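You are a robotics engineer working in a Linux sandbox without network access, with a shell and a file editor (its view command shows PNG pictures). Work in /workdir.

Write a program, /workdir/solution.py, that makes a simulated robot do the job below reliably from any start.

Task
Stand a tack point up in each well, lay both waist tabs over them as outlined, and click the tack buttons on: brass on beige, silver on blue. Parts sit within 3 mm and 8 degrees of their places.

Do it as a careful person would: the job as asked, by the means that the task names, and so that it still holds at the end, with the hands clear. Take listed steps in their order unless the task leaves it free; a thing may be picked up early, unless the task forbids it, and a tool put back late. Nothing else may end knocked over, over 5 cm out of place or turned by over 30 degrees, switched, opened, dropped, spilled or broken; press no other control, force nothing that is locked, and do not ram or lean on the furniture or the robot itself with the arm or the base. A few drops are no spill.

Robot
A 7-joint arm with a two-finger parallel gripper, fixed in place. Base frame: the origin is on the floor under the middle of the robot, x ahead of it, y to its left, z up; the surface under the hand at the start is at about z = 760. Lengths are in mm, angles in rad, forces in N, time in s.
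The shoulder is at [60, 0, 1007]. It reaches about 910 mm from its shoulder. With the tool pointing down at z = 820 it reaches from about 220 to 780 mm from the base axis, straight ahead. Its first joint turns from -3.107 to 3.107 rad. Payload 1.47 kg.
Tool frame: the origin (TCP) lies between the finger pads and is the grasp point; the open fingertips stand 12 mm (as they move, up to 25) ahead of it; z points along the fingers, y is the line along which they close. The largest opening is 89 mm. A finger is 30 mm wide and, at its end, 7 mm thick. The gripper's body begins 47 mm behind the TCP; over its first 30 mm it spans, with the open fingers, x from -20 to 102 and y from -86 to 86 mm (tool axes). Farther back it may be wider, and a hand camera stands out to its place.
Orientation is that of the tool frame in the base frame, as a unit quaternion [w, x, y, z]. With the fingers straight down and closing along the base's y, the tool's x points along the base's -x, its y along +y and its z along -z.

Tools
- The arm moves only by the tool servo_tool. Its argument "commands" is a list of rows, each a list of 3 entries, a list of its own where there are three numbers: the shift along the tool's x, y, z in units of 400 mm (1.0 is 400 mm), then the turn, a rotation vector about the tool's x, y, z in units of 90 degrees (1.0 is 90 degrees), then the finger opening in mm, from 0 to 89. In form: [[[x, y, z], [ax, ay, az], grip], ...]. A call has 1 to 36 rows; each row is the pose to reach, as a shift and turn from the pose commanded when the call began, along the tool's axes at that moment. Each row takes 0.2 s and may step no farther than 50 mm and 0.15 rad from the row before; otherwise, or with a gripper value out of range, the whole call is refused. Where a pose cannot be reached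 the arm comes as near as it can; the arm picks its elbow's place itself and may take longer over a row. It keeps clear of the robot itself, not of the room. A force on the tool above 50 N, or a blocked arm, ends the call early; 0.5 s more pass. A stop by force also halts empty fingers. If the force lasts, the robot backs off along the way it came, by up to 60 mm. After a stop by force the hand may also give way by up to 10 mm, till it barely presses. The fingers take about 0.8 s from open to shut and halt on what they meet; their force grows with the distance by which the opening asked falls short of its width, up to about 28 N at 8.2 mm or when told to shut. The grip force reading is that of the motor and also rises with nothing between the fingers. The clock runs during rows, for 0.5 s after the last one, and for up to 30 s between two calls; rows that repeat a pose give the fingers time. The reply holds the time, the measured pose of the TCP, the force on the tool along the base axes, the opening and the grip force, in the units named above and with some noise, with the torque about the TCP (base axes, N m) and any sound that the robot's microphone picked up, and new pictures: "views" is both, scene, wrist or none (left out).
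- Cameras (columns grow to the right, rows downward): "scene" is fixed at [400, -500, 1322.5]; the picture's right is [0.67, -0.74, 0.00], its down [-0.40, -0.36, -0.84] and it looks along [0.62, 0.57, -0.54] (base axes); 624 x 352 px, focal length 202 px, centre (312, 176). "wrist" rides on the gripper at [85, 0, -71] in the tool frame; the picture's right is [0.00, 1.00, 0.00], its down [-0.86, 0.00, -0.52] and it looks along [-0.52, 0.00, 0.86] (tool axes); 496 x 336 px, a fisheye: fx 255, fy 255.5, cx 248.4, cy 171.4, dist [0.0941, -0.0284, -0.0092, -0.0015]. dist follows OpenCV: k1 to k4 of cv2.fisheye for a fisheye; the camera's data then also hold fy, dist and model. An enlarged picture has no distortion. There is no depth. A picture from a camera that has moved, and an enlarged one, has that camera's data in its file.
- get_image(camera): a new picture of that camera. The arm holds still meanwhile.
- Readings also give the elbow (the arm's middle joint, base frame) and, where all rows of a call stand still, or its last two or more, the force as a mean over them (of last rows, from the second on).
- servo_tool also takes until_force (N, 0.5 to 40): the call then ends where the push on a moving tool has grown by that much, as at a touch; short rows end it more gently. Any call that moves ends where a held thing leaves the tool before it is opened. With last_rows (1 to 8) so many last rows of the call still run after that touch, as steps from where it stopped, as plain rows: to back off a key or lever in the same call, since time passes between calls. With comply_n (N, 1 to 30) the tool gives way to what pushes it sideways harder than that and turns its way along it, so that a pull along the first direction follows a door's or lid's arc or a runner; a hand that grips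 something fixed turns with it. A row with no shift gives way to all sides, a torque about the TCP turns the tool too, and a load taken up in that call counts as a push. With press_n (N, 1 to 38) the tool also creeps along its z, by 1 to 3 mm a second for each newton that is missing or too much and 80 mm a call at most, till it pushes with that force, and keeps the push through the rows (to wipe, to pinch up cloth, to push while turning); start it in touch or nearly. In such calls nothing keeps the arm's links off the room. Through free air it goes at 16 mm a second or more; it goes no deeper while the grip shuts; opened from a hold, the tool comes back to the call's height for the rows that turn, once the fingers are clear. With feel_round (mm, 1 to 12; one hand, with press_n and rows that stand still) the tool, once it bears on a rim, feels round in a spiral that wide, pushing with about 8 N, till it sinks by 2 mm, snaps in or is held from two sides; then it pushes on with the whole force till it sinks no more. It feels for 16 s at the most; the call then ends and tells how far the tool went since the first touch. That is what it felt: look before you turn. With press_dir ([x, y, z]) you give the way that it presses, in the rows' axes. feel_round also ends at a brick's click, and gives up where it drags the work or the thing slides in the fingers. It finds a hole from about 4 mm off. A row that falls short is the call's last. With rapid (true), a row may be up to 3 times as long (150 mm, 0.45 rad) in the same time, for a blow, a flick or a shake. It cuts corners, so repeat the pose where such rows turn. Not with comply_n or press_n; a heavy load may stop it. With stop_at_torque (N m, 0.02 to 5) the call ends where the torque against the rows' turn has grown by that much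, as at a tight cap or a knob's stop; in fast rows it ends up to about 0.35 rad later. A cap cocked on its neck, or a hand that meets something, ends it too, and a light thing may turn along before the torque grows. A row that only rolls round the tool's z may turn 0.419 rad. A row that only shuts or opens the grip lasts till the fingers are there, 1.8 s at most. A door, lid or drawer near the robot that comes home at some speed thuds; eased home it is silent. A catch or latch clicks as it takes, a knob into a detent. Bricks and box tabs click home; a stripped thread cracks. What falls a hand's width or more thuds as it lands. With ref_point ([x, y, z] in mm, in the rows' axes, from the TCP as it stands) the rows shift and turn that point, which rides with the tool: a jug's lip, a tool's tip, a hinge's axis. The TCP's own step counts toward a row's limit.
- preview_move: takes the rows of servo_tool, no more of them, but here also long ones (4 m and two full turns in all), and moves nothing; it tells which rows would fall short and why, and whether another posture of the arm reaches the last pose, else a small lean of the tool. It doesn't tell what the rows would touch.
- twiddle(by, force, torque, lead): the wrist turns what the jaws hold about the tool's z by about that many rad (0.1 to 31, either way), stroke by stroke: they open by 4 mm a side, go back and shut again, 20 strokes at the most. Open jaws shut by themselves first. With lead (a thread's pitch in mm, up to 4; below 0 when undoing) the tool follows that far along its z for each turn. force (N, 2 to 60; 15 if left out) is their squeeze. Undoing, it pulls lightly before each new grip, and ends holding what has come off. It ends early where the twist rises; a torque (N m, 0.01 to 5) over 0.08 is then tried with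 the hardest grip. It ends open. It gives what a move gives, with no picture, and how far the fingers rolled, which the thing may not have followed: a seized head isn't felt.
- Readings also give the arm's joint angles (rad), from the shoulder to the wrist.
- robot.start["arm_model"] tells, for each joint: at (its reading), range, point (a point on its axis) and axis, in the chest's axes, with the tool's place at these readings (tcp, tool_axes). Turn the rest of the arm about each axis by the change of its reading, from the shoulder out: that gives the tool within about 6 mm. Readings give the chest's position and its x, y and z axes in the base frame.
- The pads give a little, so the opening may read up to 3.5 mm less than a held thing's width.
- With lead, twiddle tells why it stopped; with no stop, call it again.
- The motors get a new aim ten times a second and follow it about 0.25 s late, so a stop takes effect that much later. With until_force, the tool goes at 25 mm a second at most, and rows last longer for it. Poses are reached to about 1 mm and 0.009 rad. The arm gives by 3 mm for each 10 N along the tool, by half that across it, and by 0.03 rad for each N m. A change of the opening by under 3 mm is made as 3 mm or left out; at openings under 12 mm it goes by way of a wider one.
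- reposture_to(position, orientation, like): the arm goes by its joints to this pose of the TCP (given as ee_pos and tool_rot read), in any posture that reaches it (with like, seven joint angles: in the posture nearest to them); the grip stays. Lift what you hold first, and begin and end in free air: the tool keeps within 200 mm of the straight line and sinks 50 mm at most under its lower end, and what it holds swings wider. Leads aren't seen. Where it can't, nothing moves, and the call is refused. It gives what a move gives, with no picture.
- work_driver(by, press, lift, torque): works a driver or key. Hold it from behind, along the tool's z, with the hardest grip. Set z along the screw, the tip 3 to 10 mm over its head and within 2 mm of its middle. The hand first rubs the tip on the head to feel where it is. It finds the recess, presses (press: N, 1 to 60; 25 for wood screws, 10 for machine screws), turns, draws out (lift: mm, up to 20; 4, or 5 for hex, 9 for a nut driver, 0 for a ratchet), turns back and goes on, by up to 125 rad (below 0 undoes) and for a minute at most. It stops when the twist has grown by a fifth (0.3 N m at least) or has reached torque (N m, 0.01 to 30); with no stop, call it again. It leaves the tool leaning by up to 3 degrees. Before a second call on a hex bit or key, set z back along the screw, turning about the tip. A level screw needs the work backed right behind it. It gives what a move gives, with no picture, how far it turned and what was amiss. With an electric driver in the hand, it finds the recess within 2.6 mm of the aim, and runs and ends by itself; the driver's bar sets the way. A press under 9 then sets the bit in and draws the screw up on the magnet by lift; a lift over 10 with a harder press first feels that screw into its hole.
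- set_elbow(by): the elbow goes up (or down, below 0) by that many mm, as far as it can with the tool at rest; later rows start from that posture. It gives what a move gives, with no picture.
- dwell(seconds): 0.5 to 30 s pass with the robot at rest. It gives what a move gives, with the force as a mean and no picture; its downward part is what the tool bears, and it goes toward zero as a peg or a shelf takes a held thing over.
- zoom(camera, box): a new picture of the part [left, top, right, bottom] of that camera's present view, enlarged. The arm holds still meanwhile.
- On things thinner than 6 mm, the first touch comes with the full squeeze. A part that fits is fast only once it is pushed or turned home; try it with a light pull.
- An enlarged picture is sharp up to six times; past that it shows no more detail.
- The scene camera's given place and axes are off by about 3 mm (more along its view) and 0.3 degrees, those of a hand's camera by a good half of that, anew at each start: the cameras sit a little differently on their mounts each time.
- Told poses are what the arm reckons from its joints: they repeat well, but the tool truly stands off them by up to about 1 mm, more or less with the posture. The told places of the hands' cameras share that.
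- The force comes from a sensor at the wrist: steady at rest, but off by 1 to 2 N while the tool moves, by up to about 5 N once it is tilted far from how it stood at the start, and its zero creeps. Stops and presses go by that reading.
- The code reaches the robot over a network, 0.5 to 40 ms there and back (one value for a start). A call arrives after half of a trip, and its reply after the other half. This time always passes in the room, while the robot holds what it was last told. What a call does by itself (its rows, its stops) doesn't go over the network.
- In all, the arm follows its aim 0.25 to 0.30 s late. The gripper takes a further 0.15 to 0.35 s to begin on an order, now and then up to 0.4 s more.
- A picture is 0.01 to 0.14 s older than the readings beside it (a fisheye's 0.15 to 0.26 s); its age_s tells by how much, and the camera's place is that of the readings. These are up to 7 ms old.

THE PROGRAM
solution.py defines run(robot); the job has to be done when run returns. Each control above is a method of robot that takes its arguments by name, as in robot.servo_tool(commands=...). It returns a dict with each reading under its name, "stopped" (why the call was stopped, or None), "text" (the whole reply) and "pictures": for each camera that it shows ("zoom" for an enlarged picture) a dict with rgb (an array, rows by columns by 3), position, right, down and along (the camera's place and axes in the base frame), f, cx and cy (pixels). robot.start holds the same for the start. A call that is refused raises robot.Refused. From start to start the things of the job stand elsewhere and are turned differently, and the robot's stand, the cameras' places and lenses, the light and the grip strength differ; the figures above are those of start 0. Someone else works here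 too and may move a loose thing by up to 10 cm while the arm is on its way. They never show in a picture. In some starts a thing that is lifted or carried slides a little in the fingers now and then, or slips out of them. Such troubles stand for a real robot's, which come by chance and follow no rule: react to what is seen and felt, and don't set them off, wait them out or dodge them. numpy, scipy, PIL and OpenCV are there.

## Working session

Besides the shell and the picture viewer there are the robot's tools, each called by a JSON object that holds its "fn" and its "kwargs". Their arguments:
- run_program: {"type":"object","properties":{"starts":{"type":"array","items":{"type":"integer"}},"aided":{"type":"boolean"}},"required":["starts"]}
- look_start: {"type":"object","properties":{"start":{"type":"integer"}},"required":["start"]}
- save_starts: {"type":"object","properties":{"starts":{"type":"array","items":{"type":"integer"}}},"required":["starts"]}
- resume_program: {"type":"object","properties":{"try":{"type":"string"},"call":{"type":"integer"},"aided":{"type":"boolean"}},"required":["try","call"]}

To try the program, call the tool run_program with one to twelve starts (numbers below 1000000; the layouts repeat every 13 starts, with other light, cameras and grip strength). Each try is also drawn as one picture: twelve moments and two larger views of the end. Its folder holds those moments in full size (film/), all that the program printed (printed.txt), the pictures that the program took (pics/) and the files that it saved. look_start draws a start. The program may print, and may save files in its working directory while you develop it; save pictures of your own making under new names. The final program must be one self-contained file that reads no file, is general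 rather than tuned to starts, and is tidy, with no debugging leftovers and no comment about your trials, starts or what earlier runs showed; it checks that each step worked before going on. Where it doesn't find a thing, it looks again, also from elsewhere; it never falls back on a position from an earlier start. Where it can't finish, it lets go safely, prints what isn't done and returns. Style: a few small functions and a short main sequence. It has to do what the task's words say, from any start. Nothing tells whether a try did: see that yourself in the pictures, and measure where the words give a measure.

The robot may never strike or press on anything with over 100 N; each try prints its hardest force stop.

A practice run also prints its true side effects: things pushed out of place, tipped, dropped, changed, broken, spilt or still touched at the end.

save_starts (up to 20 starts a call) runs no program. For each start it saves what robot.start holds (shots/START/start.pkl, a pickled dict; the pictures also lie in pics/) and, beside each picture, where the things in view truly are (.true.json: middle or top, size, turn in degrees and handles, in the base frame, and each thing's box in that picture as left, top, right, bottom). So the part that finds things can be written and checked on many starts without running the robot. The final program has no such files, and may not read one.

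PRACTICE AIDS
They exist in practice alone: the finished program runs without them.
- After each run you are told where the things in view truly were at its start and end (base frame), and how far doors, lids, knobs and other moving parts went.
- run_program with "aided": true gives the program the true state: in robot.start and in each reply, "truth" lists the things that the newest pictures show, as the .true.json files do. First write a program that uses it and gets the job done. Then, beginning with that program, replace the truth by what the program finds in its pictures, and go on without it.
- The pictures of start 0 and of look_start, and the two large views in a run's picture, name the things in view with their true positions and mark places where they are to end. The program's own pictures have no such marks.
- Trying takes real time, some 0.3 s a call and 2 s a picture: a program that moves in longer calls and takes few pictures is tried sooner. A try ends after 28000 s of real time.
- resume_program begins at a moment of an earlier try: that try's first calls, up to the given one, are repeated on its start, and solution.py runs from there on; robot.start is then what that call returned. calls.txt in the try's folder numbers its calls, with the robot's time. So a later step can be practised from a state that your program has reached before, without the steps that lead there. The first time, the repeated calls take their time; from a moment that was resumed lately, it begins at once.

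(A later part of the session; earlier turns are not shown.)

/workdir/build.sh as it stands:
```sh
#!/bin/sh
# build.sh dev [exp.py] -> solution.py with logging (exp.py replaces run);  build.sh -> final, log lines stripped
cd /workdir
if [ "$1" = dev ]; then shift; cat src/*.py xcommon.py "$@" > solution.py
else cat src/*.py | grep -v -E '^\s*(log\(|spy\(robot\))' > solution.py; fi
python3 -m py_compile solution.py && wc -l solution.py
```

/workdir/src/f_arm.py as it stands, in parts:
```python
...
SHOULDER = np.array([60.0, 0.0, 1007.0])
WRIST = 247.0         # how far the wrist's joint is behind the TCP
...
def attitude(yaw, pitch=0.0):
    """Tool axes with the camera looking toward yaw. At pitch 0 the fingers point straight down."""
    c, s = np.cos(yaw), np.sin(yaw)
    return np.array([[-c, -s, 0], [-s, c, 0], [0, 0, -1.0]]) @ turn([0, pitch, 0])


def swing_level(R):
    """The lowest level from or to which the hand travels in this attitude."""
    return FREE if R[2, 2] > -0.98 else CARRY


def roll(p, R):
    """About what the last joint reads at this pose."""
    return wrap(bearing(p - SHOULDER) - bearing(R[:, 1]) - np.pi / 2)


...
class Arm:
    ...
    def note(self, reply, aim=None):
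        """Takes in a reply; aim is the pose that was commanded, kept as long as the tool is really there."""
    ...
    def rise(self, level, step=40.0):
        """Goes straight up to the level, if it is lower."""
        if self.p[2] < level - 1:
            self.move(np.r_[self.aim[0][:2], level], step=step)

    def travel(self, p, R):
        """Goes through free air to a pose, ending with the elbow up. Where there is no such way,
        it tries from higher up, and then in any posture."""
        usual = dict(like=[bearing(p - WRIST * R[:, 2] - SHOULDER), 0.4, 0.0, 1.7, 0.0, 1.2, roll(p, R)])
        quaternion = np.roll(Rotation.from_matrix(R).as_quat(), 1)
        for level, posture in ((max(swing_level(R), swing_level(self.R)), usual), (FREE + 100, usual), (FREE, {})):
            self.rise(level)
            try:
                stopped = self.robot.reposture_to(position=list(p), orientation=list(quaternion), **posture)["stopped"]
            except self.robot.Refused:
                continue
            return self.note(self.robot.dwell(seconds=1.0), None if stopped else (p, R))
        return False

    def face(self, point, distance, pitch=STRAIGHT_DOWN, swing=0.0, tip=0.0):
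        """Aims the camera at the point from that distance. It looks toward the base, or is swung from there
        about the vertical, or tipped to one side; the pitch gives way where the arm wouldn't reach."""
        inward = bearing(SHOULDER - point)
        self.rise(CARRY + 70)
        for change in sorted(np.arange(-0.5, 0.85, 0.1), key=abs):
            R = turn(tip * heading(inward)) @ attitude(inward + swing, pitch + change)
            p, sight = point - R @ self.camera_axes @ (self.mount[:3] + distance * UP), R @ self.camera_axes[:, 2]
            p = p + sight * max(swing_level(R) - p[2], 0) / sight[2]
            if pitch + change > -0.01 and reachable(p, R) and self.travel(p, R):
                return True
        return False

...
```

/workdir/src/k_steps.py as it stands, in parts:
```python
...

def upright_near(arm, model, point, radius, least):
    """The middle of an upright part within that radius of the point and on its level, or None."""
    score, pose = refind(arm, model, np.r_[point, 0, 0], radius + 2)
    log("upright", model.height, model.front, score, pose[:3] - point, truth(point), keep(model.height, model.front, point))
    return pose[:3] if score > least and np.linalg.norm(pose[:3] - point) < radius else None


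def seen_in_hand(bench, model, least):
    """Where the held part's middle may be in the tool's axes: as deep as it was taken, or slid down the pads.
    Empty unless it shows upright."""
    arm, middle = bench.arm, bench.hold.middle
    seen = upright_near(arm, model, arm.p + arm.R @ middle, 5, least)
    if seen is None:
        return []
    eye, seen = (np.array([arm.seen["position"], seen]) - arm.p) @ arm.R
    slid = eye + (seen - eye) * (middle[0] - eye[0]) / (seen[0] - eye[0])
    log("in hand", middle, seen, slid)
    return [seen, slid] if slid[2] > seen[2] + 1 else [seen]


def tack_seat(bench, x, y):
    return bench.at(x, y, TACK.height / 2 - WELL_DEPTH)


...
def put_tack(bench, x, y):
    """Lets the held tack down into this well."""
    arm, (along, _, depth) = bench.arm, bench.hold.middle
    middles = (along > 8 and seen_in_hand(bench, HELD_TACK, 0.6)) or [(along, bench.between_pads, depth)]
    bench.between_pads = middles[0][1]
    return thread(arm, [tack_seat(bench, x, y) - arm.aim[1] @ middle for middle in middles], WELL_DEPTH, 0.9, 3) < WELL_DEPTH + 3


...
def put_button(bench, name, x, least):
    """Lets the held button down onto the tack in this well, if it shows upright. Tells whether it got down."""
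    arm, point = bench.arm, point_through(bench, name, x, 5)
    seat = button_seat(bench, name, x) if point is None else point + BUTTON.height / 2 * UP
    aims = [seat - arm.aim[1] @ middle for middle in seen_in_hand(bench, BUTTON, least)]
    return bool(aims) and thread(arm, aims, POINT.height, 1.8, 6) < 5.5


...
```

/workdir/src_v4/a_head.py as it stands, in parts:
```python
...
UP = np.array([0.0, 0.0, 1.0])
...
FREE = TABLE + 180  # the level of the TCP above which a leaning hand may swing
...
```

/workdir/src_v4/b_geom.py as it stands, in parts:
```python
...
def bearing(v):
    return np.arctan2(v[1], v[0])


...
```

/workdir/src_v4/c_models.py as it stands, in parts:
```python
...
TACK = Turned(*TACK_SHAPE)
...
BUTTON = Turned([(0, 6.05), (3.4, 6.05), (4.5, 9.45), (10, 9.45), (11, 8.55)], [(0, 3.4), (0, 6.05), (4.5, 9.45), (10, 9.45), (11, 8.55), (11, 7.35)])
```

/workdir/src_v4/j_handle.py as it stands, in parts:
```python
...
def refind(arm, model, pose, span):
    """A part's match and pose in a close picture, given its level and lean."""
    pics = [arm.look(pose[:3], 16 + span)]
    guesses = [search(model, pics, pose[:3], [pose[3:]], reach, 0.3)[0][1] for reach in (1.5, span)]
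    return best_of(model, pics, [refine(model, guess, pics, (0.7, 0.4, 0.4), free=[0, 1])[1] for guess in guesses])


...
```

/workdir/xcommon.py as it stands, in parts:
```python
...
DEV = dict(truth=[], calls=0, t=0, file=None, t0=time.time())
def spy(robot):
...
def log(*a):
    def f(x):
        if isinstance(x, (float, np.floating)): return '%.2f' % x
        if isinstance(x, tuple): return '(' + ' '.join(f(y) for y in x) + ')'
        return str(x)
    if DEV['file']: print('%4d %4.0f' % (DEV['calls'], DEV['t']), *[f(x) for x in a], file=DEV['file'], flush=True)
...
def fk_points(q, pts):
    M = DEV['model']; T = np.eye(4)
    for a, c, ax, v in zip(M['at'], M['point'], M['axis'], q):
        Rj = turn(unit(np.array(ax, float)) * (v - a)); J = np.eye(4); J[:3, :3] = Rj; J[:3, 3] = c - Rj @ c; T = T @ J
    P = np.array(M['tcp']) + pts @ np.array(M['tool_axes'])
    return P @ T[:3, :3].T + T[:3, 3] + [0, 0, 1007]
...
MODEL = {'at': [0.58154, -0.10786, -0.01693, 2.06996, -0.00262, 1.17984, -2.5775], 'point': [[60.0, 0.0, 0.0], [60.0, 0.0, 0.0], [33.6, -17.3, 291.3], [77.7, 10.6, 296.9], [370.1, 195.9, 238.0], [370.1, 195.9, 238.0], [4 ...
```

```bash
cd /workdir && grep -E "REFUSED|ANYPOSTURE" runs/02[0-9]*/log.txt runs/03*/log.txt | sed 's/runs.//; s/.log.txt//; s/reposture_to no way there; nothing moved//; s/  */ /g; s/\[ /[/g' | cut -c1-170
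```

```text
020_start47:1197 1888 REFUSED reposture_to it found no way there; nothing moved
020_start47:1278 2014 REFUSED reposture_to it found no way there; nothing moved
020_start50: 7 11 REFUSED reposture_to it found no way there; nothing moved
020_start50: 7 11 REFUSED reposture_to it found no way there; nothing moved
020_start50: 7 11 REFUSED reposture_to it found no way there; nothing moved
020_start50: 7 11 REFUSED reposture_to it found no way there; nothing moved
020_start50: 7 11 REFUSED reposture_to it found no way there; nothing moved
020_start50: 7 11 REFUSED reposture_to it found no way there; nothing moved
020_start50: 7 11 REFUSED reposture_to it found no way there; nothing moved
020_start50: 7 11 REFUSED reposture_to it found no way there; nothing moved
020_start50: 7 11 REFUSED reposture_to it found no way there; nothing moved
020_start50: 7 11 REFUSED reposture_to it found no way there; nothing moved
020_start50: 7 11 REFUSED reposture_to it found no way there; nothing moved
020_start50: 7 11 REFUSED reposture_to it found no way there; nothing moved
020_start50: 7 11 REFUSED reposture_to it found no way there; nothing moved
020_start50: 7 11 REFUSED reposture_to it found no way there; nothing moved
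020_start50: 7 11 REFUSED reposture_to it found no way there; nothing moved
020_start50: 7 11 REFUSED reposture_to it found no way there; nothing moved
020_start50: 10 17 REFUSED reposture_to it found no way there; nothing moved
020_start50: 10 17 REFUSED reposture_to it found no way there; nothing moved
020_start50: 10 17 REFUSED reposture_to it found no way there; nothing moved
020_start50: 13 28 REFUSED reposture_to it found no way there; nothing moved
020_start50: 387 615 REFUSED reposture_to it found no way there; nothing moved
020_start50: 388 616 REFUSED reposture_to it found no way there; nothing moved
020_start50: 388 616 REFUSED reposture_to it found no way there; nothing moved
020_start50: 388 616 REFUSED reposture_to it found no way there; nothing moved
020_start50:1050 1712 REFUSED reposture_to it found no way there; nothing moved
020_start50:1051 1713 REFUSED reposture_to it found no way there; nothing moved
020_start50:1052 1714 REFUSED reposture_to it found no way there; nothing moved
020_start50:1052 1714 REFUSED reposture_to it found no way there; nothing moved
020_start50:1053 1715 REFUSED reposture_to it found no way there; nothing moved
020_start50:1053 1715 REFUSED reposture_to it found no way there; nothing moved
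020_start50:1054 1716 REFUSED reposture_to it found no way there; nothing moved
020_start50:1054 1716 REFUSED reposture_to it found no way there; nothing moved
020_start50:1055 1718 REFUSED reposture_to it found no way there; nothing moved
020_start50:1055 1718 REFUSED reposture_to it found no way there; nothing moved
020_start50:1056 1719 REFUSED reposture_to it found no way there; nothing moved
020_start50:1056 1719 REFUSED reposture_to it found no way there; nothing moved
022_start50: 14 44 REFUSED [1.23 0.53 -0.12 1.39 0.04 1.25 2.44] [322. 550. 940.] [60. 522. 940.] [0.087, 0.853, -0.15, 0.492] 1.92
022_start50: 15 45 REFUSED [1.21 0.54 -0.12 1.09 0.04 1.54 2.44] [322. 550. 1040.] [60. 522. 940.] [0.087, 0.853, -0.15, 0.492] 1.92
022_start50: 19 52 REFUSED [1.21 0.53 -0.1 1.39 0.03 1.25 2.46] [321. 551. 940.] [56. 520. 940.] [0.0, 0.866, -0.0, 0.5] 1.58
022_start50: 20 53 REFUSED [1.2 0.54 -0.1 1.1 0.02 1.54 2.45] [322. 550. 1040.] [56. 520. 940.] [0.0, 0.866, -0.0, 0.5] 1.58
022_start50: 24 60 REFUSED [1.22 0.53 -0.11 1.39 0.03 1.25 2.45] [322. 550. 940.] [57. 516. 940.] [-0.087, 0.853, 0.15, 0.492] 1.23
022_start50: 25 61 REFUSED [1.21 0.54 -0.11 1.09 0.03 1.54 2.45] [322. 550. 1040.] [57. 516. 940.] [-0.087, 0.853, 0.15, 0.492] 1.23
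022_start50: 34 78 REFUSED [1.22 0.53 -0.11 1.39 0.04 1.26 2.45] [322. 550. 941.] [55. 517. 940.] [-0.25, 0.75, 0.433, 0.433] 0.53
022_start50: 35 80 REFUSED [1.21 0.54 -0.11 1.09 0.03 1.55 2.45] [322. 550. 1040.] [55. 517. 940.] [-0.25, 0.75, 0.433, 0.433] 0.53
022_start50: 39 88 REFUSED [1.21 0.53 -0.1 1.4 0.03 1.25 2.45] [322. 550. 940.] [57. 518. 940.] [-0.321, 0.663, 0.557, 0.383] 0.18
022_start50: 40 90 REFUSED [1.2 0.53 -0.09 1.1 0.02 1.54 2.45] [322. 550. 1040.] [57. 518. 940.] [-0.321, 0.663, 0.557, 0.383] 0.18
023_start46: 514 801 REFUSED [1.02 -0.19 0.02 2.06 0.01 0.73 -0. ] [330. 466. 1104.] [302. 417. 940.] [0.143, -0.519, 0.834, -0.126] 3.09
023_start46: 514 801 REFUSED [1.02 -0.19 0.02 2.06 0.01 0.73 -0. ] [330. 466. 1104.] [302. 417. 940.] [0.143, -0.519, 0.834, -0.126] 3.09
023_start46: 515 801 ANYPOSTURE [-0.08 0.07 1.29 2.14 -0.55 0.98 -2.73]
023_start46: 955 1505 REFUSED [1.26 0.24 -0.03 1.81 0.2 1.16 -1.99] [198. 504. 940.] [458. 509. 940.] [0.0, 0.828, -0.0, 0.561] 0.91
023_start46: 956 1506 REFUSED [1.24 0.2 -0.01 1.58 0.18 1.42 -1.94] [198. 504. 1040.] [458. 509. 940.] [0.0, 0.828, -0.0, 0.561] 0.91
023_start46: 956 1506 REFUSED [1.24 0.2 -0.01 1.58 0.18 1.42 -1.94] [198. 504. 1040.] [458. 509. 940.] [0.0, 0.828, -0.0, 0.561] 0
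023_start46: 957 1508 REFUSED [1.24 0.2 -0.01 1.59 0.18 1.42 -1.94] [198. 504. 1040.] [459. 511. 940.] [0.049, 0.825, -0.072, 0.558] 1.08
023_start46: 957 1508 REFUSED [1.24 0.2 -0.01 1.59 0.18 1.42 -1.94] [198. 504. 1040.] [459. 511. 940.] [0.049, 0.825, -0.072, 0.558] 1.08
023_start46: 957 1508 REFUSED [1.24 0.2 -0.01 1.59 0.18 1.42 -1.94] [198. 504. 1040.] [459. 511. 940.] [0.049, 0.825, -0.072, 0.558] 0
023_start46: 958 1509 REFUSED [1.24 0.2 -0.01 1.59 0.18 1.42 -1.94] [198. 504. 1040.] [462. 499. 940.] [-0.192, 0.778, 0.283, 0.527] 0.19
023_start48: 321 493 REFUSED [1.94 0.36 -0.79 2.27 1.25 -0.35 -0.79] [425. 438. 940.] [150. 528. 940.] [0.036, 0.935, 0.34, -0.098] 0.70
023_start48: 322 494 REFUSED [1.64 0.2 -0.5 1.86 2.2 -0.53 -1.98] [424. 438. 1040.] [150. 528. 940.] [0.036, 0.935, 0.34, -0.098] 0.70
023_start48: 322 494 REFUSED [1.64 0.2 -0.5 1.86 2.2 -0.53 -1.98] [424. 438. 1040.] [150. 528. 940.] [0.036, 0.935, 0.34, -0.098] 0
023_start48: 323 496 REFUSED [1.64 0.2 -0.5 1.86 2.2 -0.53 -1.98] [424. 438. 1040.] [153. 522. 940.] [0.018, 0.979, 0.173, -0.103] 1.05
023_start48: 323 496 REFUSED [1.64 0.2 -0.5 1.86 2.2 -0.53 -1.98] [424. 438. 1040.] [153. 522. 940.] [0.018, 0.979, 0.173, -0.103] 1.05
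023_start48: 323 496 REFUSED [1.64 0.2 -0.5 1.86 2.2 -0.53 -1.98] [424. 438. 1040.] [153. 522. 940.] [0.018, 0.979, 0.173, -0.103] 0
023_start48: 324 497 REFUSED [1.64 0.2 -0.5 1.86 2.2 -0.53 -1.98] [424. 438. 1040.] [154. 518. 940.] [0.009, 0.991, 0.087, -0.104] 1.22
023_start48: 324 497 REFUSED [1.64 0.2 -0.5 1.86 2.2 -0.53 -1.98] [424. 438. 1040.] [154. 518. 940.] [0.009, 0.991, 0.087, -0.104] 1.22
023_start48: 324 497 REFUSED [1.64 0.2 -0.5 1.86 2.2 -0.53 -1.98] [424. 438. 1040.] [154. 518. 940.] [0.009, 0.991, 0.087, -0.104] 0
023_start48: 325 498 REFUSED [1.64 0.2 -0.5 1.86 2.2 -0.53 -1.98] [424. 438. 1040.] [152. 507. 940.] [-0.018, 0.979, -0.173, -0.103] 1.74
023_start48: 325 498 REFUSED [1.64 0.2 -0.5 1.86 2.2 -0.53 -1.98] [424. 438. 1040.] [152. 507. 940.] [-0.018, 0.979, -0.173, -0.103] 1.74
023_start48: 326 498 ANYPOSTURE [0.8 0.95 1.13 1.13 2.5 -1.4 -1.05]
029_start56: 601 1796 REFUSED [1.11 0.33 0.06 1.69 0.03 1.14 1.26] [277. 516. 940.] [74. 523. 940.] [-0.558, -0.072, 0.825, -0.049] -1.77
029_start56: 602 1798 REFUSED [1.1 0.3 0.07 1.45 0.02 1.41 1.27] [277. 516. 1040.] [74. 523. 940.] [-0.558, -0.072, 0.825, -0.049] -1.77
029_start56: 602 1798 REFUSED [1.1 0.3 0.07 1.45 0.02 1.41 1.27] [277. 516. 1040.] [74. 523. 940.] [-0.558, -0.072, 0.825, -0.049] 0
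029_start56: 603 1799 REFUSED [1.1 0.3 0.07 1.45 0.02 1.41 1.27] [277. 516. 1040.] [73. 526. 940.] [-0.552, -0.144, 0.816, -0.097] -1.94
029_start56: 603 1799 REFUSED [1.1 0.3 0.07 1.45 0.02 1.41 1.27] [277. 516. 1040.] [73. 526. 940.] [-0.552, -0.144, 0.816, -0.097] -1.94
029_start56: 603 1799 REFUSED [1.1 0.3 0.07 1.45 0.02 1.41 1.27] [277. 516. 1040.] [73. 526. 940.] [-0.552, -0.144, 0.816, -0.097] 0
029_start56: 604 1800 REFUSED [1.1 0.3 0.07 1.45 0.02 1.41 1.27] [277. 516. 1040.] [71. 509. 940.] [-0.541, 0.214, 0.8, 0.145] -1.07
029_start56: 604 1800 REFUSED [1.1 0.3 0.07 1.45 0.02 1.41 1.27] [277. 516. 1040.] [71. 509. 940.] [-0.541, 0.214, 0.8, 0.145] -1.07
029_start56: 605 1800 ANYPOSTURE [0.8 0.21 0.36 2.21 1.32 1.17 -2.34]
034_start68: 295 479 REFUSED [0.8 0.12 -0.14 2.52 0.22 -0.42 -0.31] [522. 315. 940.] [297. 393. 940.] [0.036, 0.935, 0.34, -0.098] 0.33
035_start72: 1 1 REFUSED [1.77 0.22 0.03 1.3 -0.01 1.62 -1.35] [-55. 516. 1130.] [-195. 466. 1149.] [-0.23, 0.49, 0.83, 0.136] -0.00
035_start72: 1 1 REFUSED [1.77 0.22 0.03 1.3 -0.01 1.62 -1.35] [-55. 516. 1130.] [-195. 466. 1149.] [-0.23, 0.49, 0.83, 0.136] -0.00
035_start72: 2 1 ANYPOSTURE [-0.79 0.22 2.89 1.96 -0.09 0.86 0.06]
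035_start72: 330 515 REFUSED [1. -0.3 0.04 2.16 0.02 0.74 -0.02] [316. 435. 1108.] [287. 390. 940.] [0.142, -0.517, 0.835, -0.126] 3.10
035_start72: 330 515 REFUSED [1. -0.3 0.04 2.16 0.02 0.74 -0.02] [316. 435. 1108.] [287. 390. 940.] [0.142, -0.517, 0.835, -0.126] 3.10
035_start72: 331 515 ANYPOSTURE [1.3 -0.08 -0.1 2.26 -0.48 0.95 -2.77]
036_start83: 423 634 REFUSED [1.2 -0.25 0.05 2.93 -0.03 -0.57 0.03] [200. 429. 973.] [358. 497. 983.] [-0.363, 0.793, 0.486, 0.054] -0.22
038_start8: 785 1252 REFUSED [1.7 0.44 -0.91 2.02 -0.96 0.15 1.54] [480. 486. 940.] [244. 547. 940.] [-0.416, 0.157, 0.893, 0.073] -1.55
038_start8: 786 1254 REFUSED [1.67 0.21 -0.8 1.95 -0.83 0.4 1.26] [480. 487. 1040.] [244. 547. 940.] [-0.416, 0.157, 0.893, 0.073] -1.55
038_start8: 786 1254 REFUSED [1.67 0.21 -0.8 1.95 -0.83 0.4 1.26] [480. 487. 1040.] [244. 547. 940.] [-0.416, 0.157, 0.893, 0.073] 0
038_start8: 787 1255 REFUSED [1.67 0.21 -0.8 1.95 -0.83 0.4 1.26] [480. 486. 1040.] [242. 544. 940.] [-0.397, 0.31, 0.852, 0.145] -1.20
038_start8: 787 1255 REFUSED [1.67 0.21 -0.8 1.95 -0.83 0.4 1.26] [480. 486. 1040.] [242. 544. 940.] [-0.397, 0.31, 0.852, 0.145] -1.20
038_start8: 788 1255 ANYPOSTURE [-0.16 1.33 1.57 1.91 -0.65 0.89 -0.99]
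```

```bash
cd /workdir && python3 - <<'E'
p='src/f_arm.py'; s=open(p).read()
old=s[s.index('    def travel'):s.index('    def face')]
new='''    def swing(self, p, R, elbow_up=True):
        """Goes by the joints to a pose and tells whether it got there. None means that there is no such way."""
        like = dict(like=[bearing(p - WRIST * R[:, 2] - SHOULDER), 0.4, 0.0, 1.7, 0.0, 1.2, roll(p, R)]) if elbow_up else {}
        try:
            reply = self.robot.reposture_to(position=list(p), orientation=list(np.roll(Rotation.from_matrix(R).as_quat(), 1)), **like)
        except self.robot.Refused:
            return None
        return self.note(self.robot.dwell(seconds=1.0), None if reply["stopped"] else (p, R))

    def travel(self, p, R):
        """Goes through free air to a pose: directly, else by way of an upright pose higher up, else in any posture."""
        self.rise(max(swing_level(R), swing_level(self.R)))
        arrived = self.swing(p, R)
        if arrived is None:
            self.rise(FREE + 100)
            self.swing(np.r_[(self.p + p)[:2] / 2, FREE + 100], attitude(bearing(R[:, 1]) - np.pi / 2))
            arrived = self.swing(p, R)
        return bool(self.swing(p, R, elbow_up=False) if arrived is None else arrived)

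'''
open(p,'w').write(s.replace(old,new))
p='src/k_steps.py'; s=open(p).read()
s=s.replace('''def upright_near(arm, model, point, radius, least):
    """The middle of an upright part within that radius of the point and on its level, or None."""
    score, pose = refind(arm, model, np.r_[point, 0, 0], radius + 2)''','''def upright_near(arm, model, point, radius, least, axis=UP):
    """The middle of an upright part within that radius of the point and on its level, or None."""
    score, pose = refind(arm, model, np.r_[point, np.cross(UP, axis)[:2]], radius + 2)''')
s=s.replace('''    Empty unless it shows upright."""''','''    Empty unless it shows in line with the fingers."""''')
s=s.replace('''    seen = upright_near(arm, model, arm.p + arm.R @ middle, 5, least)''','''    seen = upright_near(arm, model, arm.p + arm.R @ middle, 5, least, -arm.R[:, 2])''')
s=s.replace('''def tack_seat(bench, x, y):''','''def aim_for(arm, model, middle, seat):
    """Where the TCP goes so that a part held with this middle comes to stand with its middle at the seat."""
    half = model.height / 2 * UP
    return seat - half - arm.aim[1] @ (middle + half)


def tack_seat(bench, x, y):''')
s=s.replace('''[tack_seat(bench, x, y) - arm.aim[1] @ middle for middle in middles]''','''[aim_for(arm, TACK, middle, tack_seat(bench, x, y)) for middle in middles]''')
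s=s.replace('''[seat - arm.aim[1] @ middle for middle in seen_in_hand(bench, BUTTON, least)]''','''[aim_for(arm, BUTTON, middle, seat) for middle in seen_in_hand(bench, BUTTON, least)]''')
open(p,'w').write(s)
E
grep -hE "REFUSED" runs/02[2-9]*/log.txt runs/03*/log.txt | python3 -c "
import sys,re
out=[];seen=set()
for l in sys.stdin:
    g=re.findall(r'\[([^\]]*)\]',l)
    if len(g)<4: continue
    q,p0,p,qt=[[float(x) for x in re.split(r'[ ,]+',s.strip())] for s in g[:4]]
    k=tuple(p)
    if k in seen: continue
    seen.add(k); out.append((q,p0,p,qt))
open('exp19.py','w').write('CASES='+repr(out)+'\n')
print(len(out))
"
cat >> exp19.py <<'E'
def run(robot):
    spy(robot); arm=Arm(robot); DEV['arm']=arm; DEV['model']=MODEL
    for q,p0,p,qt in CASES:
        P=fk_points(q,np.vstack([np.zeros(3),np.eye(3)])); R0=Rotation.from_matrix((P[1:]-P[0]).T)
        log('CASE',np.array(p0),np.array(p),P[0].round())
        arm.travel(np.array([350,400,1040.]),attitude(bearing(R0.as_matrix()[:,1])-np.pi/2))
        try: arm.note(robot.reposture_to(position=list(P[0]),orientation=list(np.roll(R0.as_quat(),1)),like=q))
        except robot.Refused: log(' no start'); continue
        R=Rotation.from_quat(np.roll(qt,-1)).as_matrix()
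        log(' GO'); log(' ->',arm.travel(np.array(p),R),np.array(DEV['q']))
E
./build.sh dev exp19.py
```

```text
22
1388 solution.py
```

{"fn": "run_program", "kwargs": {"starts": [0], "aided": true}}

```text
start 0: the program ran to its end; ended at 314 s after 152 calls; force stops 0; side effects: none; picture: runs/039_start0/film.png
truly, at the start (base frame, mm): button jig middle [365.0, 531.0, 766.0], turned -45.0 degrees; beige waist tab middle [260.0, 611.0, 774.0], turned 50.0 degrees; copper tack middle [438.0, 318.0, 773.0], turned -125.0 degrees; copper tack middle [312.0, 360.0, 767.0], turned -88.0 degrees; copper tack middle [568.0, 301.0, 767.0], turned -33.0 degrees; blue waist tab middle [205.0, 658.0, 774.0], turned 50.0 degrees; copper tack middle [489.0, 235.0, 767.0], turned -47.0 degrees; copper tack middle [243.0, 519.0, 767.0], turned -32.0 degrees; copper tack middle [531.0, 550.0, 767.0], turned -83.0 degrees; brass tack button middle [360.0, 355.0, 765.0], turned -33.0 degrees; brass tack button middle [525.0, 266.0, 765.0], turned 95.0 degrees; brass tack button middle [397.0, 288.0, 765.0], turned 72.0 degrees; silver tack button middle [276.0, 403.0, 765.0], turned -72.0 degrees; silver tack button middle [185.0, 508.0, 765.0], turned 15.0 degrees; silver tack button middle [339.0, 422.0, 765.0], turned 0.0 degrees; green button board middle [485.0, 365.0, 763.0], turned -45.0 degrees
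truly, at the end (base frame, mm): button jig middle [365.0, 531.0, 766.0], turned -45.0 degrees; beige waist tab middle [260.0, 611.0, 774.0], turned 50.0 degrees; blue waist tab middle [205.0, 658.0, 774.0], turned 50.0 degrees; copper tack middle [243.0, 519.0, 767.0], turned -32.0 degrees; silver tack button middle [185.0, 508.0, 765.0], turned 15.0 degrees; tab rest middle [230.0, 632.0, 766.0], turned -40.0 degrees; denim patch middle [421.0, 658.0, 763.0], its own corners [[368.0, 643.0, 761.0], [432.0, 615.0, 761.0], [471.0, 672.0, 761.0], [409.0, 701.0, 761.0]], 100% lying open; twill pocket piece middle [353.0, 772.0, 761.0], its own corners [[255.0, 767.0, 761.0], [347.0, 681.0, 761.0], [446.0, 775.0, 761.0], [353.0, 862.0, 761.0]], 100% lying open; twill facing strip middle [527.0, 636.0, 763.0], its own corners [[428.0, 594.0, 761.0], [466.0, 552.0, 761.0], [621.0, 681.0, 766.0], [583.0, 723.0, 761.0]], 100% lying open; green button board middle [485.0, 365.0, 763.0], turned -45.0 degrees; empty bobbin middle [478.0, 741.0, 770.0], turned -45.0 degrees; bobbin dish middle [495.0, 736.0, 769.0], turned -45.0 degrees; black bobbin middle [514.0, 731.0, 770.0], turned -45.0 degrees; pencil middle [615.0, 474.0, 764.0], turned -51.0 degrees; calico test piece middle [466.0, 887.0, 761.0], its own corners [[378.0, 857.0, 762.0], [457.0, 801.0, 761.0], [550.0, 916.0, 763.0], [470.0, 972.0, 760.0]], 100% lying open
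```

```bash
cd /workdir && sed 's/reposture_to no way.*//; s/  */ /g; s/\[ /[/g' runs/039_start0/log.txt | cut -d' ' -f4- | awk '/CASE/{printf "\n%s |", $2" "$3" "$5" "$6; next}{printf " %s;", substr($0,1,50)}'; echo
```

```text
[322. 550. [60. 522. | GO; REFUSED ; REFUSED ; ANYPOSTURE [1.86 0.7 0.09 1.34 -0.8 1.87 2.38]; -> True [1.86 0.71 0.09 1.33 -0.8 1.87 2.38];
[321. 551. [56. 520. | GO; REFUSED ; REFUSED ; ANYPOSTURE [1.78 0.48 0.22 1.72 -1. 1.61 2.33]; -> True [1.78 0.48 0.22 1.72 -1. 1.61 2.33];
[322. 550. [57. 516. | GO; REFUSED ; REFUSED ; ANYPOSTURE [1.65 0.26 0.34 2.06 -1.2 1.32 2.28]; -> True [1.65 0.26 0.34 2.06 -1.2 1.32 2.27];
[322. 550. [55. 517. | GO; REFUSED ; REFUSED ; ANYPOSTURE [2.19 -0.06 -0.46 2.44 -1.84 0.63 2.26]; -> True [2.19 -0.06 -0.46 2.44 -1.84 0.63 2.26];
[322. 550. [57. 518. | GO; REFUSED ; REFUSED ; ANYPOSTURE [1.7 0.12 0.1 2.66 0.54 -0.73 -0.22]; -> True [1.7 0.12 0.1 2.66 0.54 -0.73 -0.22];
[330. 466. [302. 417. | GO; REFUSED ; REFUSED ; ANYPOSTURE [-0.05 0.06 1.26 2.15 -0.54 0.97 -2.73]; -> True [-0.05 0.06 1.26 2.15 -0.54 0.97 -2.73];
[198. 504. [458. 509. | GO; REFUSED ; REFUSED ; ANYPOSTURE [1.9 0.65 -0.9 1.86 -1.13 0.65 2.12]; -> True [1.89 0.65 -0.9 1.86 -1.13 0.65 2.12];
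[198. 504. [459. 511. | GO; -> True [1.86 0.75 -0.86 1.71 -0.89 0.84 2.01];
[198. 504. [462. 499. | GO; -> True [1.93 0.89 -1.22 2.26 -0.23 -0.72 1. ];
[425. 438. [150. 528. | LOWPATH 806 916 1014 [1.93 0.89 -1.22 2.26 -0.23 -; GO; -> True [1.29 0.38 0.07 1.61 0.1 1.32 0.63];
[424. 438. [153. 522. | GO; -> True [1.22 0.31 0.12 1.71 0.14 1.24 0.93];
[424. 438. [154. 518. | GO; -> True [1.26 0.27 0.06 1.77 0.19 1.19 1.06];
[424. 438. [152. 507. | GO; -> True [1.22 0.16 0.1 1.94 0.23 1.03 1.54];
[277. 516. [74. 523. | GO; -> True [0.71 0.77 0.62 1.5 0.61 1.61 -2.17];
[277. 516. [73. 526. | GO; -> True [0.8 0.92 0.64 1.24 0.47 1.8 -2.15];
[277. 516. [71. 509. | GO; -> True [0.07 0.43 1.18 2.24 1.11 0.9 -2.25];
[522. 315. [297. 393. | GO; -> True [0.82 0.15 0.19 1.92 0.04 1.28 0.3 ];
[-55. 516. [-195. 466. | GO; REFUSED ; REFUSED ; ANYPOSTURE [-0.11 0.34 2.33 1.95 -0.38 0.91 0.26]; -> True [-0.11 0.34 2.33 1.95 -0.38 0.91 0.26];
[316. 435. [287. 390. | GO; REFUSED ; REFUSED ; REFUSED ; ANYPOSTURE [1.29 -0.08 -0.09 2.25 -0.48 0.94 -2.77; -> True [1.29 -0.08 -0.09 2.25 -0.48 0.94 -2.77];
[200. 429. [358. 497. | GO; -> True [0.13 0.22 0.75 1.98 0.76 0.79 -0.74];
[480. 486. [244. 547. | GO; LOWPATH 796 913 911 [1.7 0.44 -0.91 2.02 -0.96 0.1; -> True [0.54 0.6 0.54 1.56 0.57 1.3 -2. ];
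[480. 486. [242. 544. | GO; -> True [0.34 0.42 0.72 1.9 0.76 0.94 -1.9 ];
```

```bash
cd /workdir && python3 - <<'E'
s=open('src/f_arm.py').read(); o=open('src_v4/f_arm.py').read()
s=s.replace(s[s.index('    def swing('):s.index('    def face')],o[o.index('    def travel'):o.index('    def face')])
open('src/f_arm.py','w').write(s)
E
diff -r src_v4 src | grep -c '^[<>]'; ./build.sh dev
```

```text
73
1372 solution.py
```

{"fn": "run_program", "kwargs": {"starts": [99,74,75,76]}}

```text
start 99: the program ran to its end; ended at 1237 s after 799 calls; force stops 0; side effects: none; picture: runs/040_start99/film.png
truly, at the start (base frame, mm): button jig middle [374.0, 590.0, 766.0], turned -46.0 degrees; beige waist tab middle [219.0, 641.0, 774.0], turned 51.0 degrees; copper tack middle [317.0, 469.0, 767.0], turned 72.0 degrees; blue waist tab middle [163.0, 686.0, 774.0], turned 51.0 degrees; copper tack middle [235.0, 562.0, 767.0], turned -75.0 degrees; copper tack middle [461.0, 498.0, 773.0], turned -161.0 degrees; brass tack button middle [345.0, 441.0, 765.0], turned -10.0 degrees; brass tack button middle [261.0, 524.0, 765.0], turned 42.0 degrees; brass tack button middle [631.0, 436.0, 765.0], turned -168.0 degrees; silver tack button middle [443.0, 367.0, 771.0], turned 169.0 degrees; silver tack button middle [659.0, 464.0, 765.0], turned 136.0 degrees; silver tack button middle [548.0, 563.0, 765.0], turned 84.0 degrees; tab rest middle [189.0, 660.0, 766.0], turned -39.0 degrees; green button board middle [485.0, 436.0, 763.0], turned -45.0 degrees
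truly, at the end (base frame, mm): button jig middle [374.0, 590.0, 766.0], turned -46.0 degrees; beige waist tab middle [350.0, 563.0, 775.0], turned -46.0 degrees; blue waist tab middle [399.0, 610.0, 775.0], turned -46.0 degrees; brass tack button middle [313.0, 603.0, 783.0], turned -88.0 degrees; brass tack button middle [341.0, 574.0, 783.0], turned -33.0 degrees; brass tack button middle [378.0, 535.0, 783.0], turned 67.0 degrees; silver tack button middle [361.0, 650.0, 783.0], turned 121.0 degrees; silver tack button middle [427.0, 583.0, 783.0], turned -1.0 degrees; silver tack button middle [389.0, 621.0, 783.0], turned 0.0 degrees; denim patch middle [421.0, 729.0, 763.0], its own corners [[368.0, 714.0, 761.0], [432.0, 685.0, 761.0], [471.0, 743.0, 761.0], [409.0, 771.0, 761.0]], 100% lying open; green button board middle [485.0, 436.0, 763.0], turned -45.0 degrees; twill facing strip middle [527.0, 706.0, 763.0], its own corners [[428.0, 665.0, 761.0], [466.0, 623.0, 761.0], [621.0, 751.0, 766.0], [583.0, 793.0, 761.0]], 100% lying open; pencil middle [615.0, 545.0, 764.0], turned -51.0 degrees; empty bobbin middle [478.0, 811.0, 770.0], turned -45.0 degrees; black bobbin middle [514.0, 801.0, 770.0], turned -45.0 degrees; bobbin dish middle [495.0, 806.0, 769.0], turned -45.0 degrees

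start 74: the program ran to its end; ended at 1229 s after 809 calls; force stops 0; side effects: none; picture: runs/040_start74/film.png
truly, at the start (base frame, mm): button jig middle [297.0, 510.0, 766.0], turned -45.0 degrees; beige waist tab middle [205.0, 621.0, 774.0], turned 51.0 degrees; copper tack middle [451.0, 557.0, 767.0], turned 169.0 degrees; copper tack middle [338.0, 343.0, 773.0], turned 53.0 degrees; copper tack middle [419.0, 475.0, 770.0], turned -123.0 degrees; blue waist tab middle [150.0, 667.0, 774.0], turned 51.0 degrees; copper tack middle [545.0, 443.0, 764.0], turned 147.0 degrees; copper tack middle [507.0, 327.0, 767.0], turned -44.0 degrees; copper tack middle [439.0, 256.0, 767.0], turned 21.0 degrees; brass tack button middle [192.0, 430.0, 765.0], turned -169.0 degrees; brass tack button middle [413.0, 541.0, 765.0], turned -168.0 degrees; brass tack button middle [470.0, 394.0, 771.0], turned -121.0 degrees; silver tack button middle [393.0, 225.0, 765.0], turned 146.0 degrees; silver tack button middle [353.0, 382.0, 771.0], turned 43.0 degrees; silver tack button middle [229.0, 398.0, 765.0], turned -8.0 degrees; mending basket middle [795.0, 103.0, 1015.0], turned -45.0 degrees
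truly, at the end (base frame, mm): button jig middle [298.0, 510.0, 766.0], turned -45.0 degrees; beige waist tab middle [274.0, 483.0, 775.0], turned -45.0 degrees; blue waist tab middle [322.0, 532.0, 775.0], turned -45.0 degrees; brass tack button middle [265.0, 494.0, 783.0], turned 135.0 degrees; brass tack button middle [303.0, 456.0, 783.0], turned 106.0 degrees; brass tack button middle [237.0, 522.0, 783.0], turned 152.0 degrees; silver tack button middle [313.0, 542.0, 783.0], turned 90.0 degrees; silver tack button middle [284.0, 570.0, 783.0], turned -18.0 degrees; silver tack button middle [351.0, 504.0, 783.0], turned -94.0 degrees; green button board middle [420.0, 377.0, 763.0], turned -45.0 degrees; denim patch middle [350.0, 658.0, 763.0], its own corners [[297.0, 643.0, 761.0], [361.0, 614.0, 761.0], [401.0, 672.0, 761.0], [339.0, 701.0, 761.0]], 100% lying open; twill facing strip middle [456.0, 636.0, 763.0], its own corners [[357.0, 594.0, 761.0], [396.0, 552.0, 761.0], [550.0, 681.0, 766.0], [513.0, 723.0, 761.0]], 100% lying open; pencil middle [544.0, 474.0, 764.0], turned -51.0 degrees; tab rest middle [175.0, 641.0, 766.0], turned -39.0 degrees; empty bobbin middle [408.0, 741.0, 770.0], turned -45.0 degrees; black bobbin middle [443.0, 731.0, 770.0], turned -45.0 degrees
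truly, parts that move: sliders drawer slides from 0 (shut) to 110 (open) mm: 0 at the start, 0 to 0 on the way, 0 at the end; spares drawer slides from 0 (shut) to 110 (open) mm: 0 at the start, 0 to 0 on the way, 0 at the end; thimbles drawer slides from 0 (shut) to 110 (open) mm: 0 at the start, 0 to 0 on the way, 0 at the end

start 75: the program ran to its end; ended at 1307 s after 858 calls; force stops 0; side effects: none; picture: runs/040_start75/film.png
truly, at the start (base frame, mm): button jig middle [405.0, 431.0, 766.0], turned -47.0 degrees; beige waist tab middle [285.0, 496.0, 774.0], turned 45.0 degrees; copper tack middle [270.0, 372.0, 767.0], turned -171.0 degrees; copper tack middle [351.0, 264.0, 767.0], turned -111.0 degrees; copper tack middle [395.0, 285.0, 767.0], turned -77.0 degrees; blue waist tab middle [234.0, 547.0, 774.0], turned 45.0 degrees; copper tack middle [549.0, 153.0, 767.0], turned -116.0 degrees; copper tack middle [584.0, 181.0, 767.0], turned -132.0 degrees; copper tack middle [606.0, 261.0, 773.0], turned 45.0 degrees; brass tack button middle [568.0, 439.0, 765.0], turned -42.0 degrees; brass tack button middle [457.0, 149.0, 765.0], turned -48.0 degrees; brass tack button middle [304.0, 390.0, 765.0], turned -129.0 degrees; silver tack button middle [372.0, 327.0, 765.0], turned 167.0 degrees; silver tack button middle [477.0, 268.0, 771.0], turned -157.0 degrees; silver tack button middle [614.0, 215.0, 765.0], turned 158.0 degrees; green button board middle [520.0, 259.0, 763.0], turned -45.0 degrees
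truly, at the end (base frame, mm): button jig middle [405.0, 431.0, 766.0], turned -47.0 degrees; beige waist tab middle [380.0, 405.0, 775.0], turned -47.0 degrees; blue waist tab middle [430.0, 451.0, 775.0], turned -47.0 degrees; brass tack button middle [408.0, 377.0, 783.0], turned -122.0 degrees; brass tack button middle [344.0, 445.0, 783.0], turned -103.0 degrees; brass tack button middle [371.0, 416.0, 783.0], turned 175.0 degrees; silver tack button middle [458.0, 423.0, 783.0], turned 151.0 degrees; silver tack button middle [393.0, 492.0, 783.0], turned 115.0 degrees; silver tack button middle [421.0, 462.0, 783.0], turned 72.0 degrees; denim patch middle [456.0, 552.0, 763.0], its own corners [[403.0, 537.0, 761.0], [467.0, 508.0, 761.0], [507.0, 566.0, 761.0], [445.0, 595.0, 761.0]], 100% lying open; twill facing strip middle [562.0, 530.0, 763.0], its own corners [[463.0, 488.0, 761.0], [502.0, 446.0, 761.0], [656.0, 575.0, 766.0], [619.0, 616.0, 761.0]], 100% lying open; green button board middle [520.0, 259.0, 763.0], turned -45.0 degrees; pencil middle [650.0, 368.0, 764.0], turned -51.0 degrees; empty bobbin middle [514.0, 634.0, 770.0], turned -45.0 degrees; black bobbin middle [549.0, 625.0, 770.0], turned -45.0 degrees; bobbin dish middle [530.0, 630.0, 769.0], turned -45.0 degrees
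truly, parts that move: sliders drawer slides from 0 (shut) to 110 (open) mm: 0 at the start, 0 to 0 on the way, 0 at the end; spares drawer slides from 0 (shut) to 110 (open) mm: 0 at the start, 0 to 0 on the way, 0 at the end; thimbles drawer slides from 0 (shut) to 110 (open) mm: 0 at the start, 0 to 0 on the way, 0 at the end; pins drawer slides from 0 (shut) to 110 (open) mm: 0 at the start, 0 to 0 on the way, 0 at the end

start 76: the program ran to its end; ended at 2268 s after 1419 calls; force stops 0; side effects: none; picture: runs/040_start76/film.png
truly, at the start (base frame, mm): button jig middle [198.0, 473.0, 766.0], turned -3.0 degrees; beige waist tab middle [53.0, 449.0, 774.0], turned 98.0 degrees; copper tack middle [315.0, 472.0, 770.0], turned -107.0 degrees; copper tack middle [262.0, 348.0, 767.0], turned 59.0 degrees; copper tack middle [488.0, 328.0, 767.0], turned -141.0 degrees; blue waist tab middle [-18.0, 438.0, 774.0], turned 98.0 degrees; copper tack middle [449.0, 333.0, 767.0], turned 59.0 degrees; copper tack middle [474.0, 563.0, 767.0], turned 18.0 degrees; copper tack middle [486.0, 401.0, 767.0], turned 5.0 degrees; brass tack button middle [318.0, 597.0, 765.0], turned -99.0 degrees; brass tack button middle [480.0, 519.0, 765.0], turned 146.0 degrees; brass tack button middle [345.0, 362.0, 771.0], turned 153.0 degrees; silver tack button middle [364.0, 604.0, 769.0], turned 3.0 degrees; silver tack button middle [182.0, 347.0, 765.0], turned 56.0 degrees; silver tack button middle [328.0, 556.0, 769.0], turned -3.0 degrees; tab rest middle [18.0, 440.0, 766.0], turned 8.0 degrees
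truly, at the end (base frame, mm): button jig middle [198.0, 473.0, 766.0], turned -3.0 degrees; beige waist tab middle [197.0, 437.0, 775.0], turned -3.0 degrees; blue waist tab middle [201.0, 505.0, 775.0], turned -3.0 degrees; brass tack button middle [185.0, 439.0, 783.0], turned 57.0 degrees; brass tack button middle [238.0, 436.0, 783.0], turned 44.0 degrees; brass tack button middle [144.0, 441.0, 783.0], turned 70.0 degrees; silver tack button middle [188.0, 507.0, 783.0], turned -55.0 degrees; silver tack button middle [148.0, 509.0, 783.0], turned 114.0 degrees; silver tack button middle [241.0, 504.0, 783.0], turned 83.0 degrees; green button board middle [385.0, 451.0, 763.0], turned 0.0 degrees; denim patch middle [133.0, 613.0, 763.0], its own corners [[106.0, 565.0, 761.0], [171.0, 590.0, 761.0], [158.0, 659.0, 761.0], [94.0, 635.0, 761.0]], 100% lying open; twill facing strip middle [223.0, 672.0, 763.0], its own corners [[183.0, 573.0, 761.0], [240.0, 570.0, 761.0], [258.0, 770.0, 766.0], [202.0, 773.0, 761.0]], 100% lying open; pencil middle [427.0, 612.0, 764.0], turned 0.0 degrees; tab rest middle [18.0, 440.0, 766.0], turned 8.0 degrees; empty bobbin middle [115.0, 712.0, 770.0], turned 0.0 degrees; black bobbin middle [147.0, 730.0, 770.0], turned 0.0 degrees
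```

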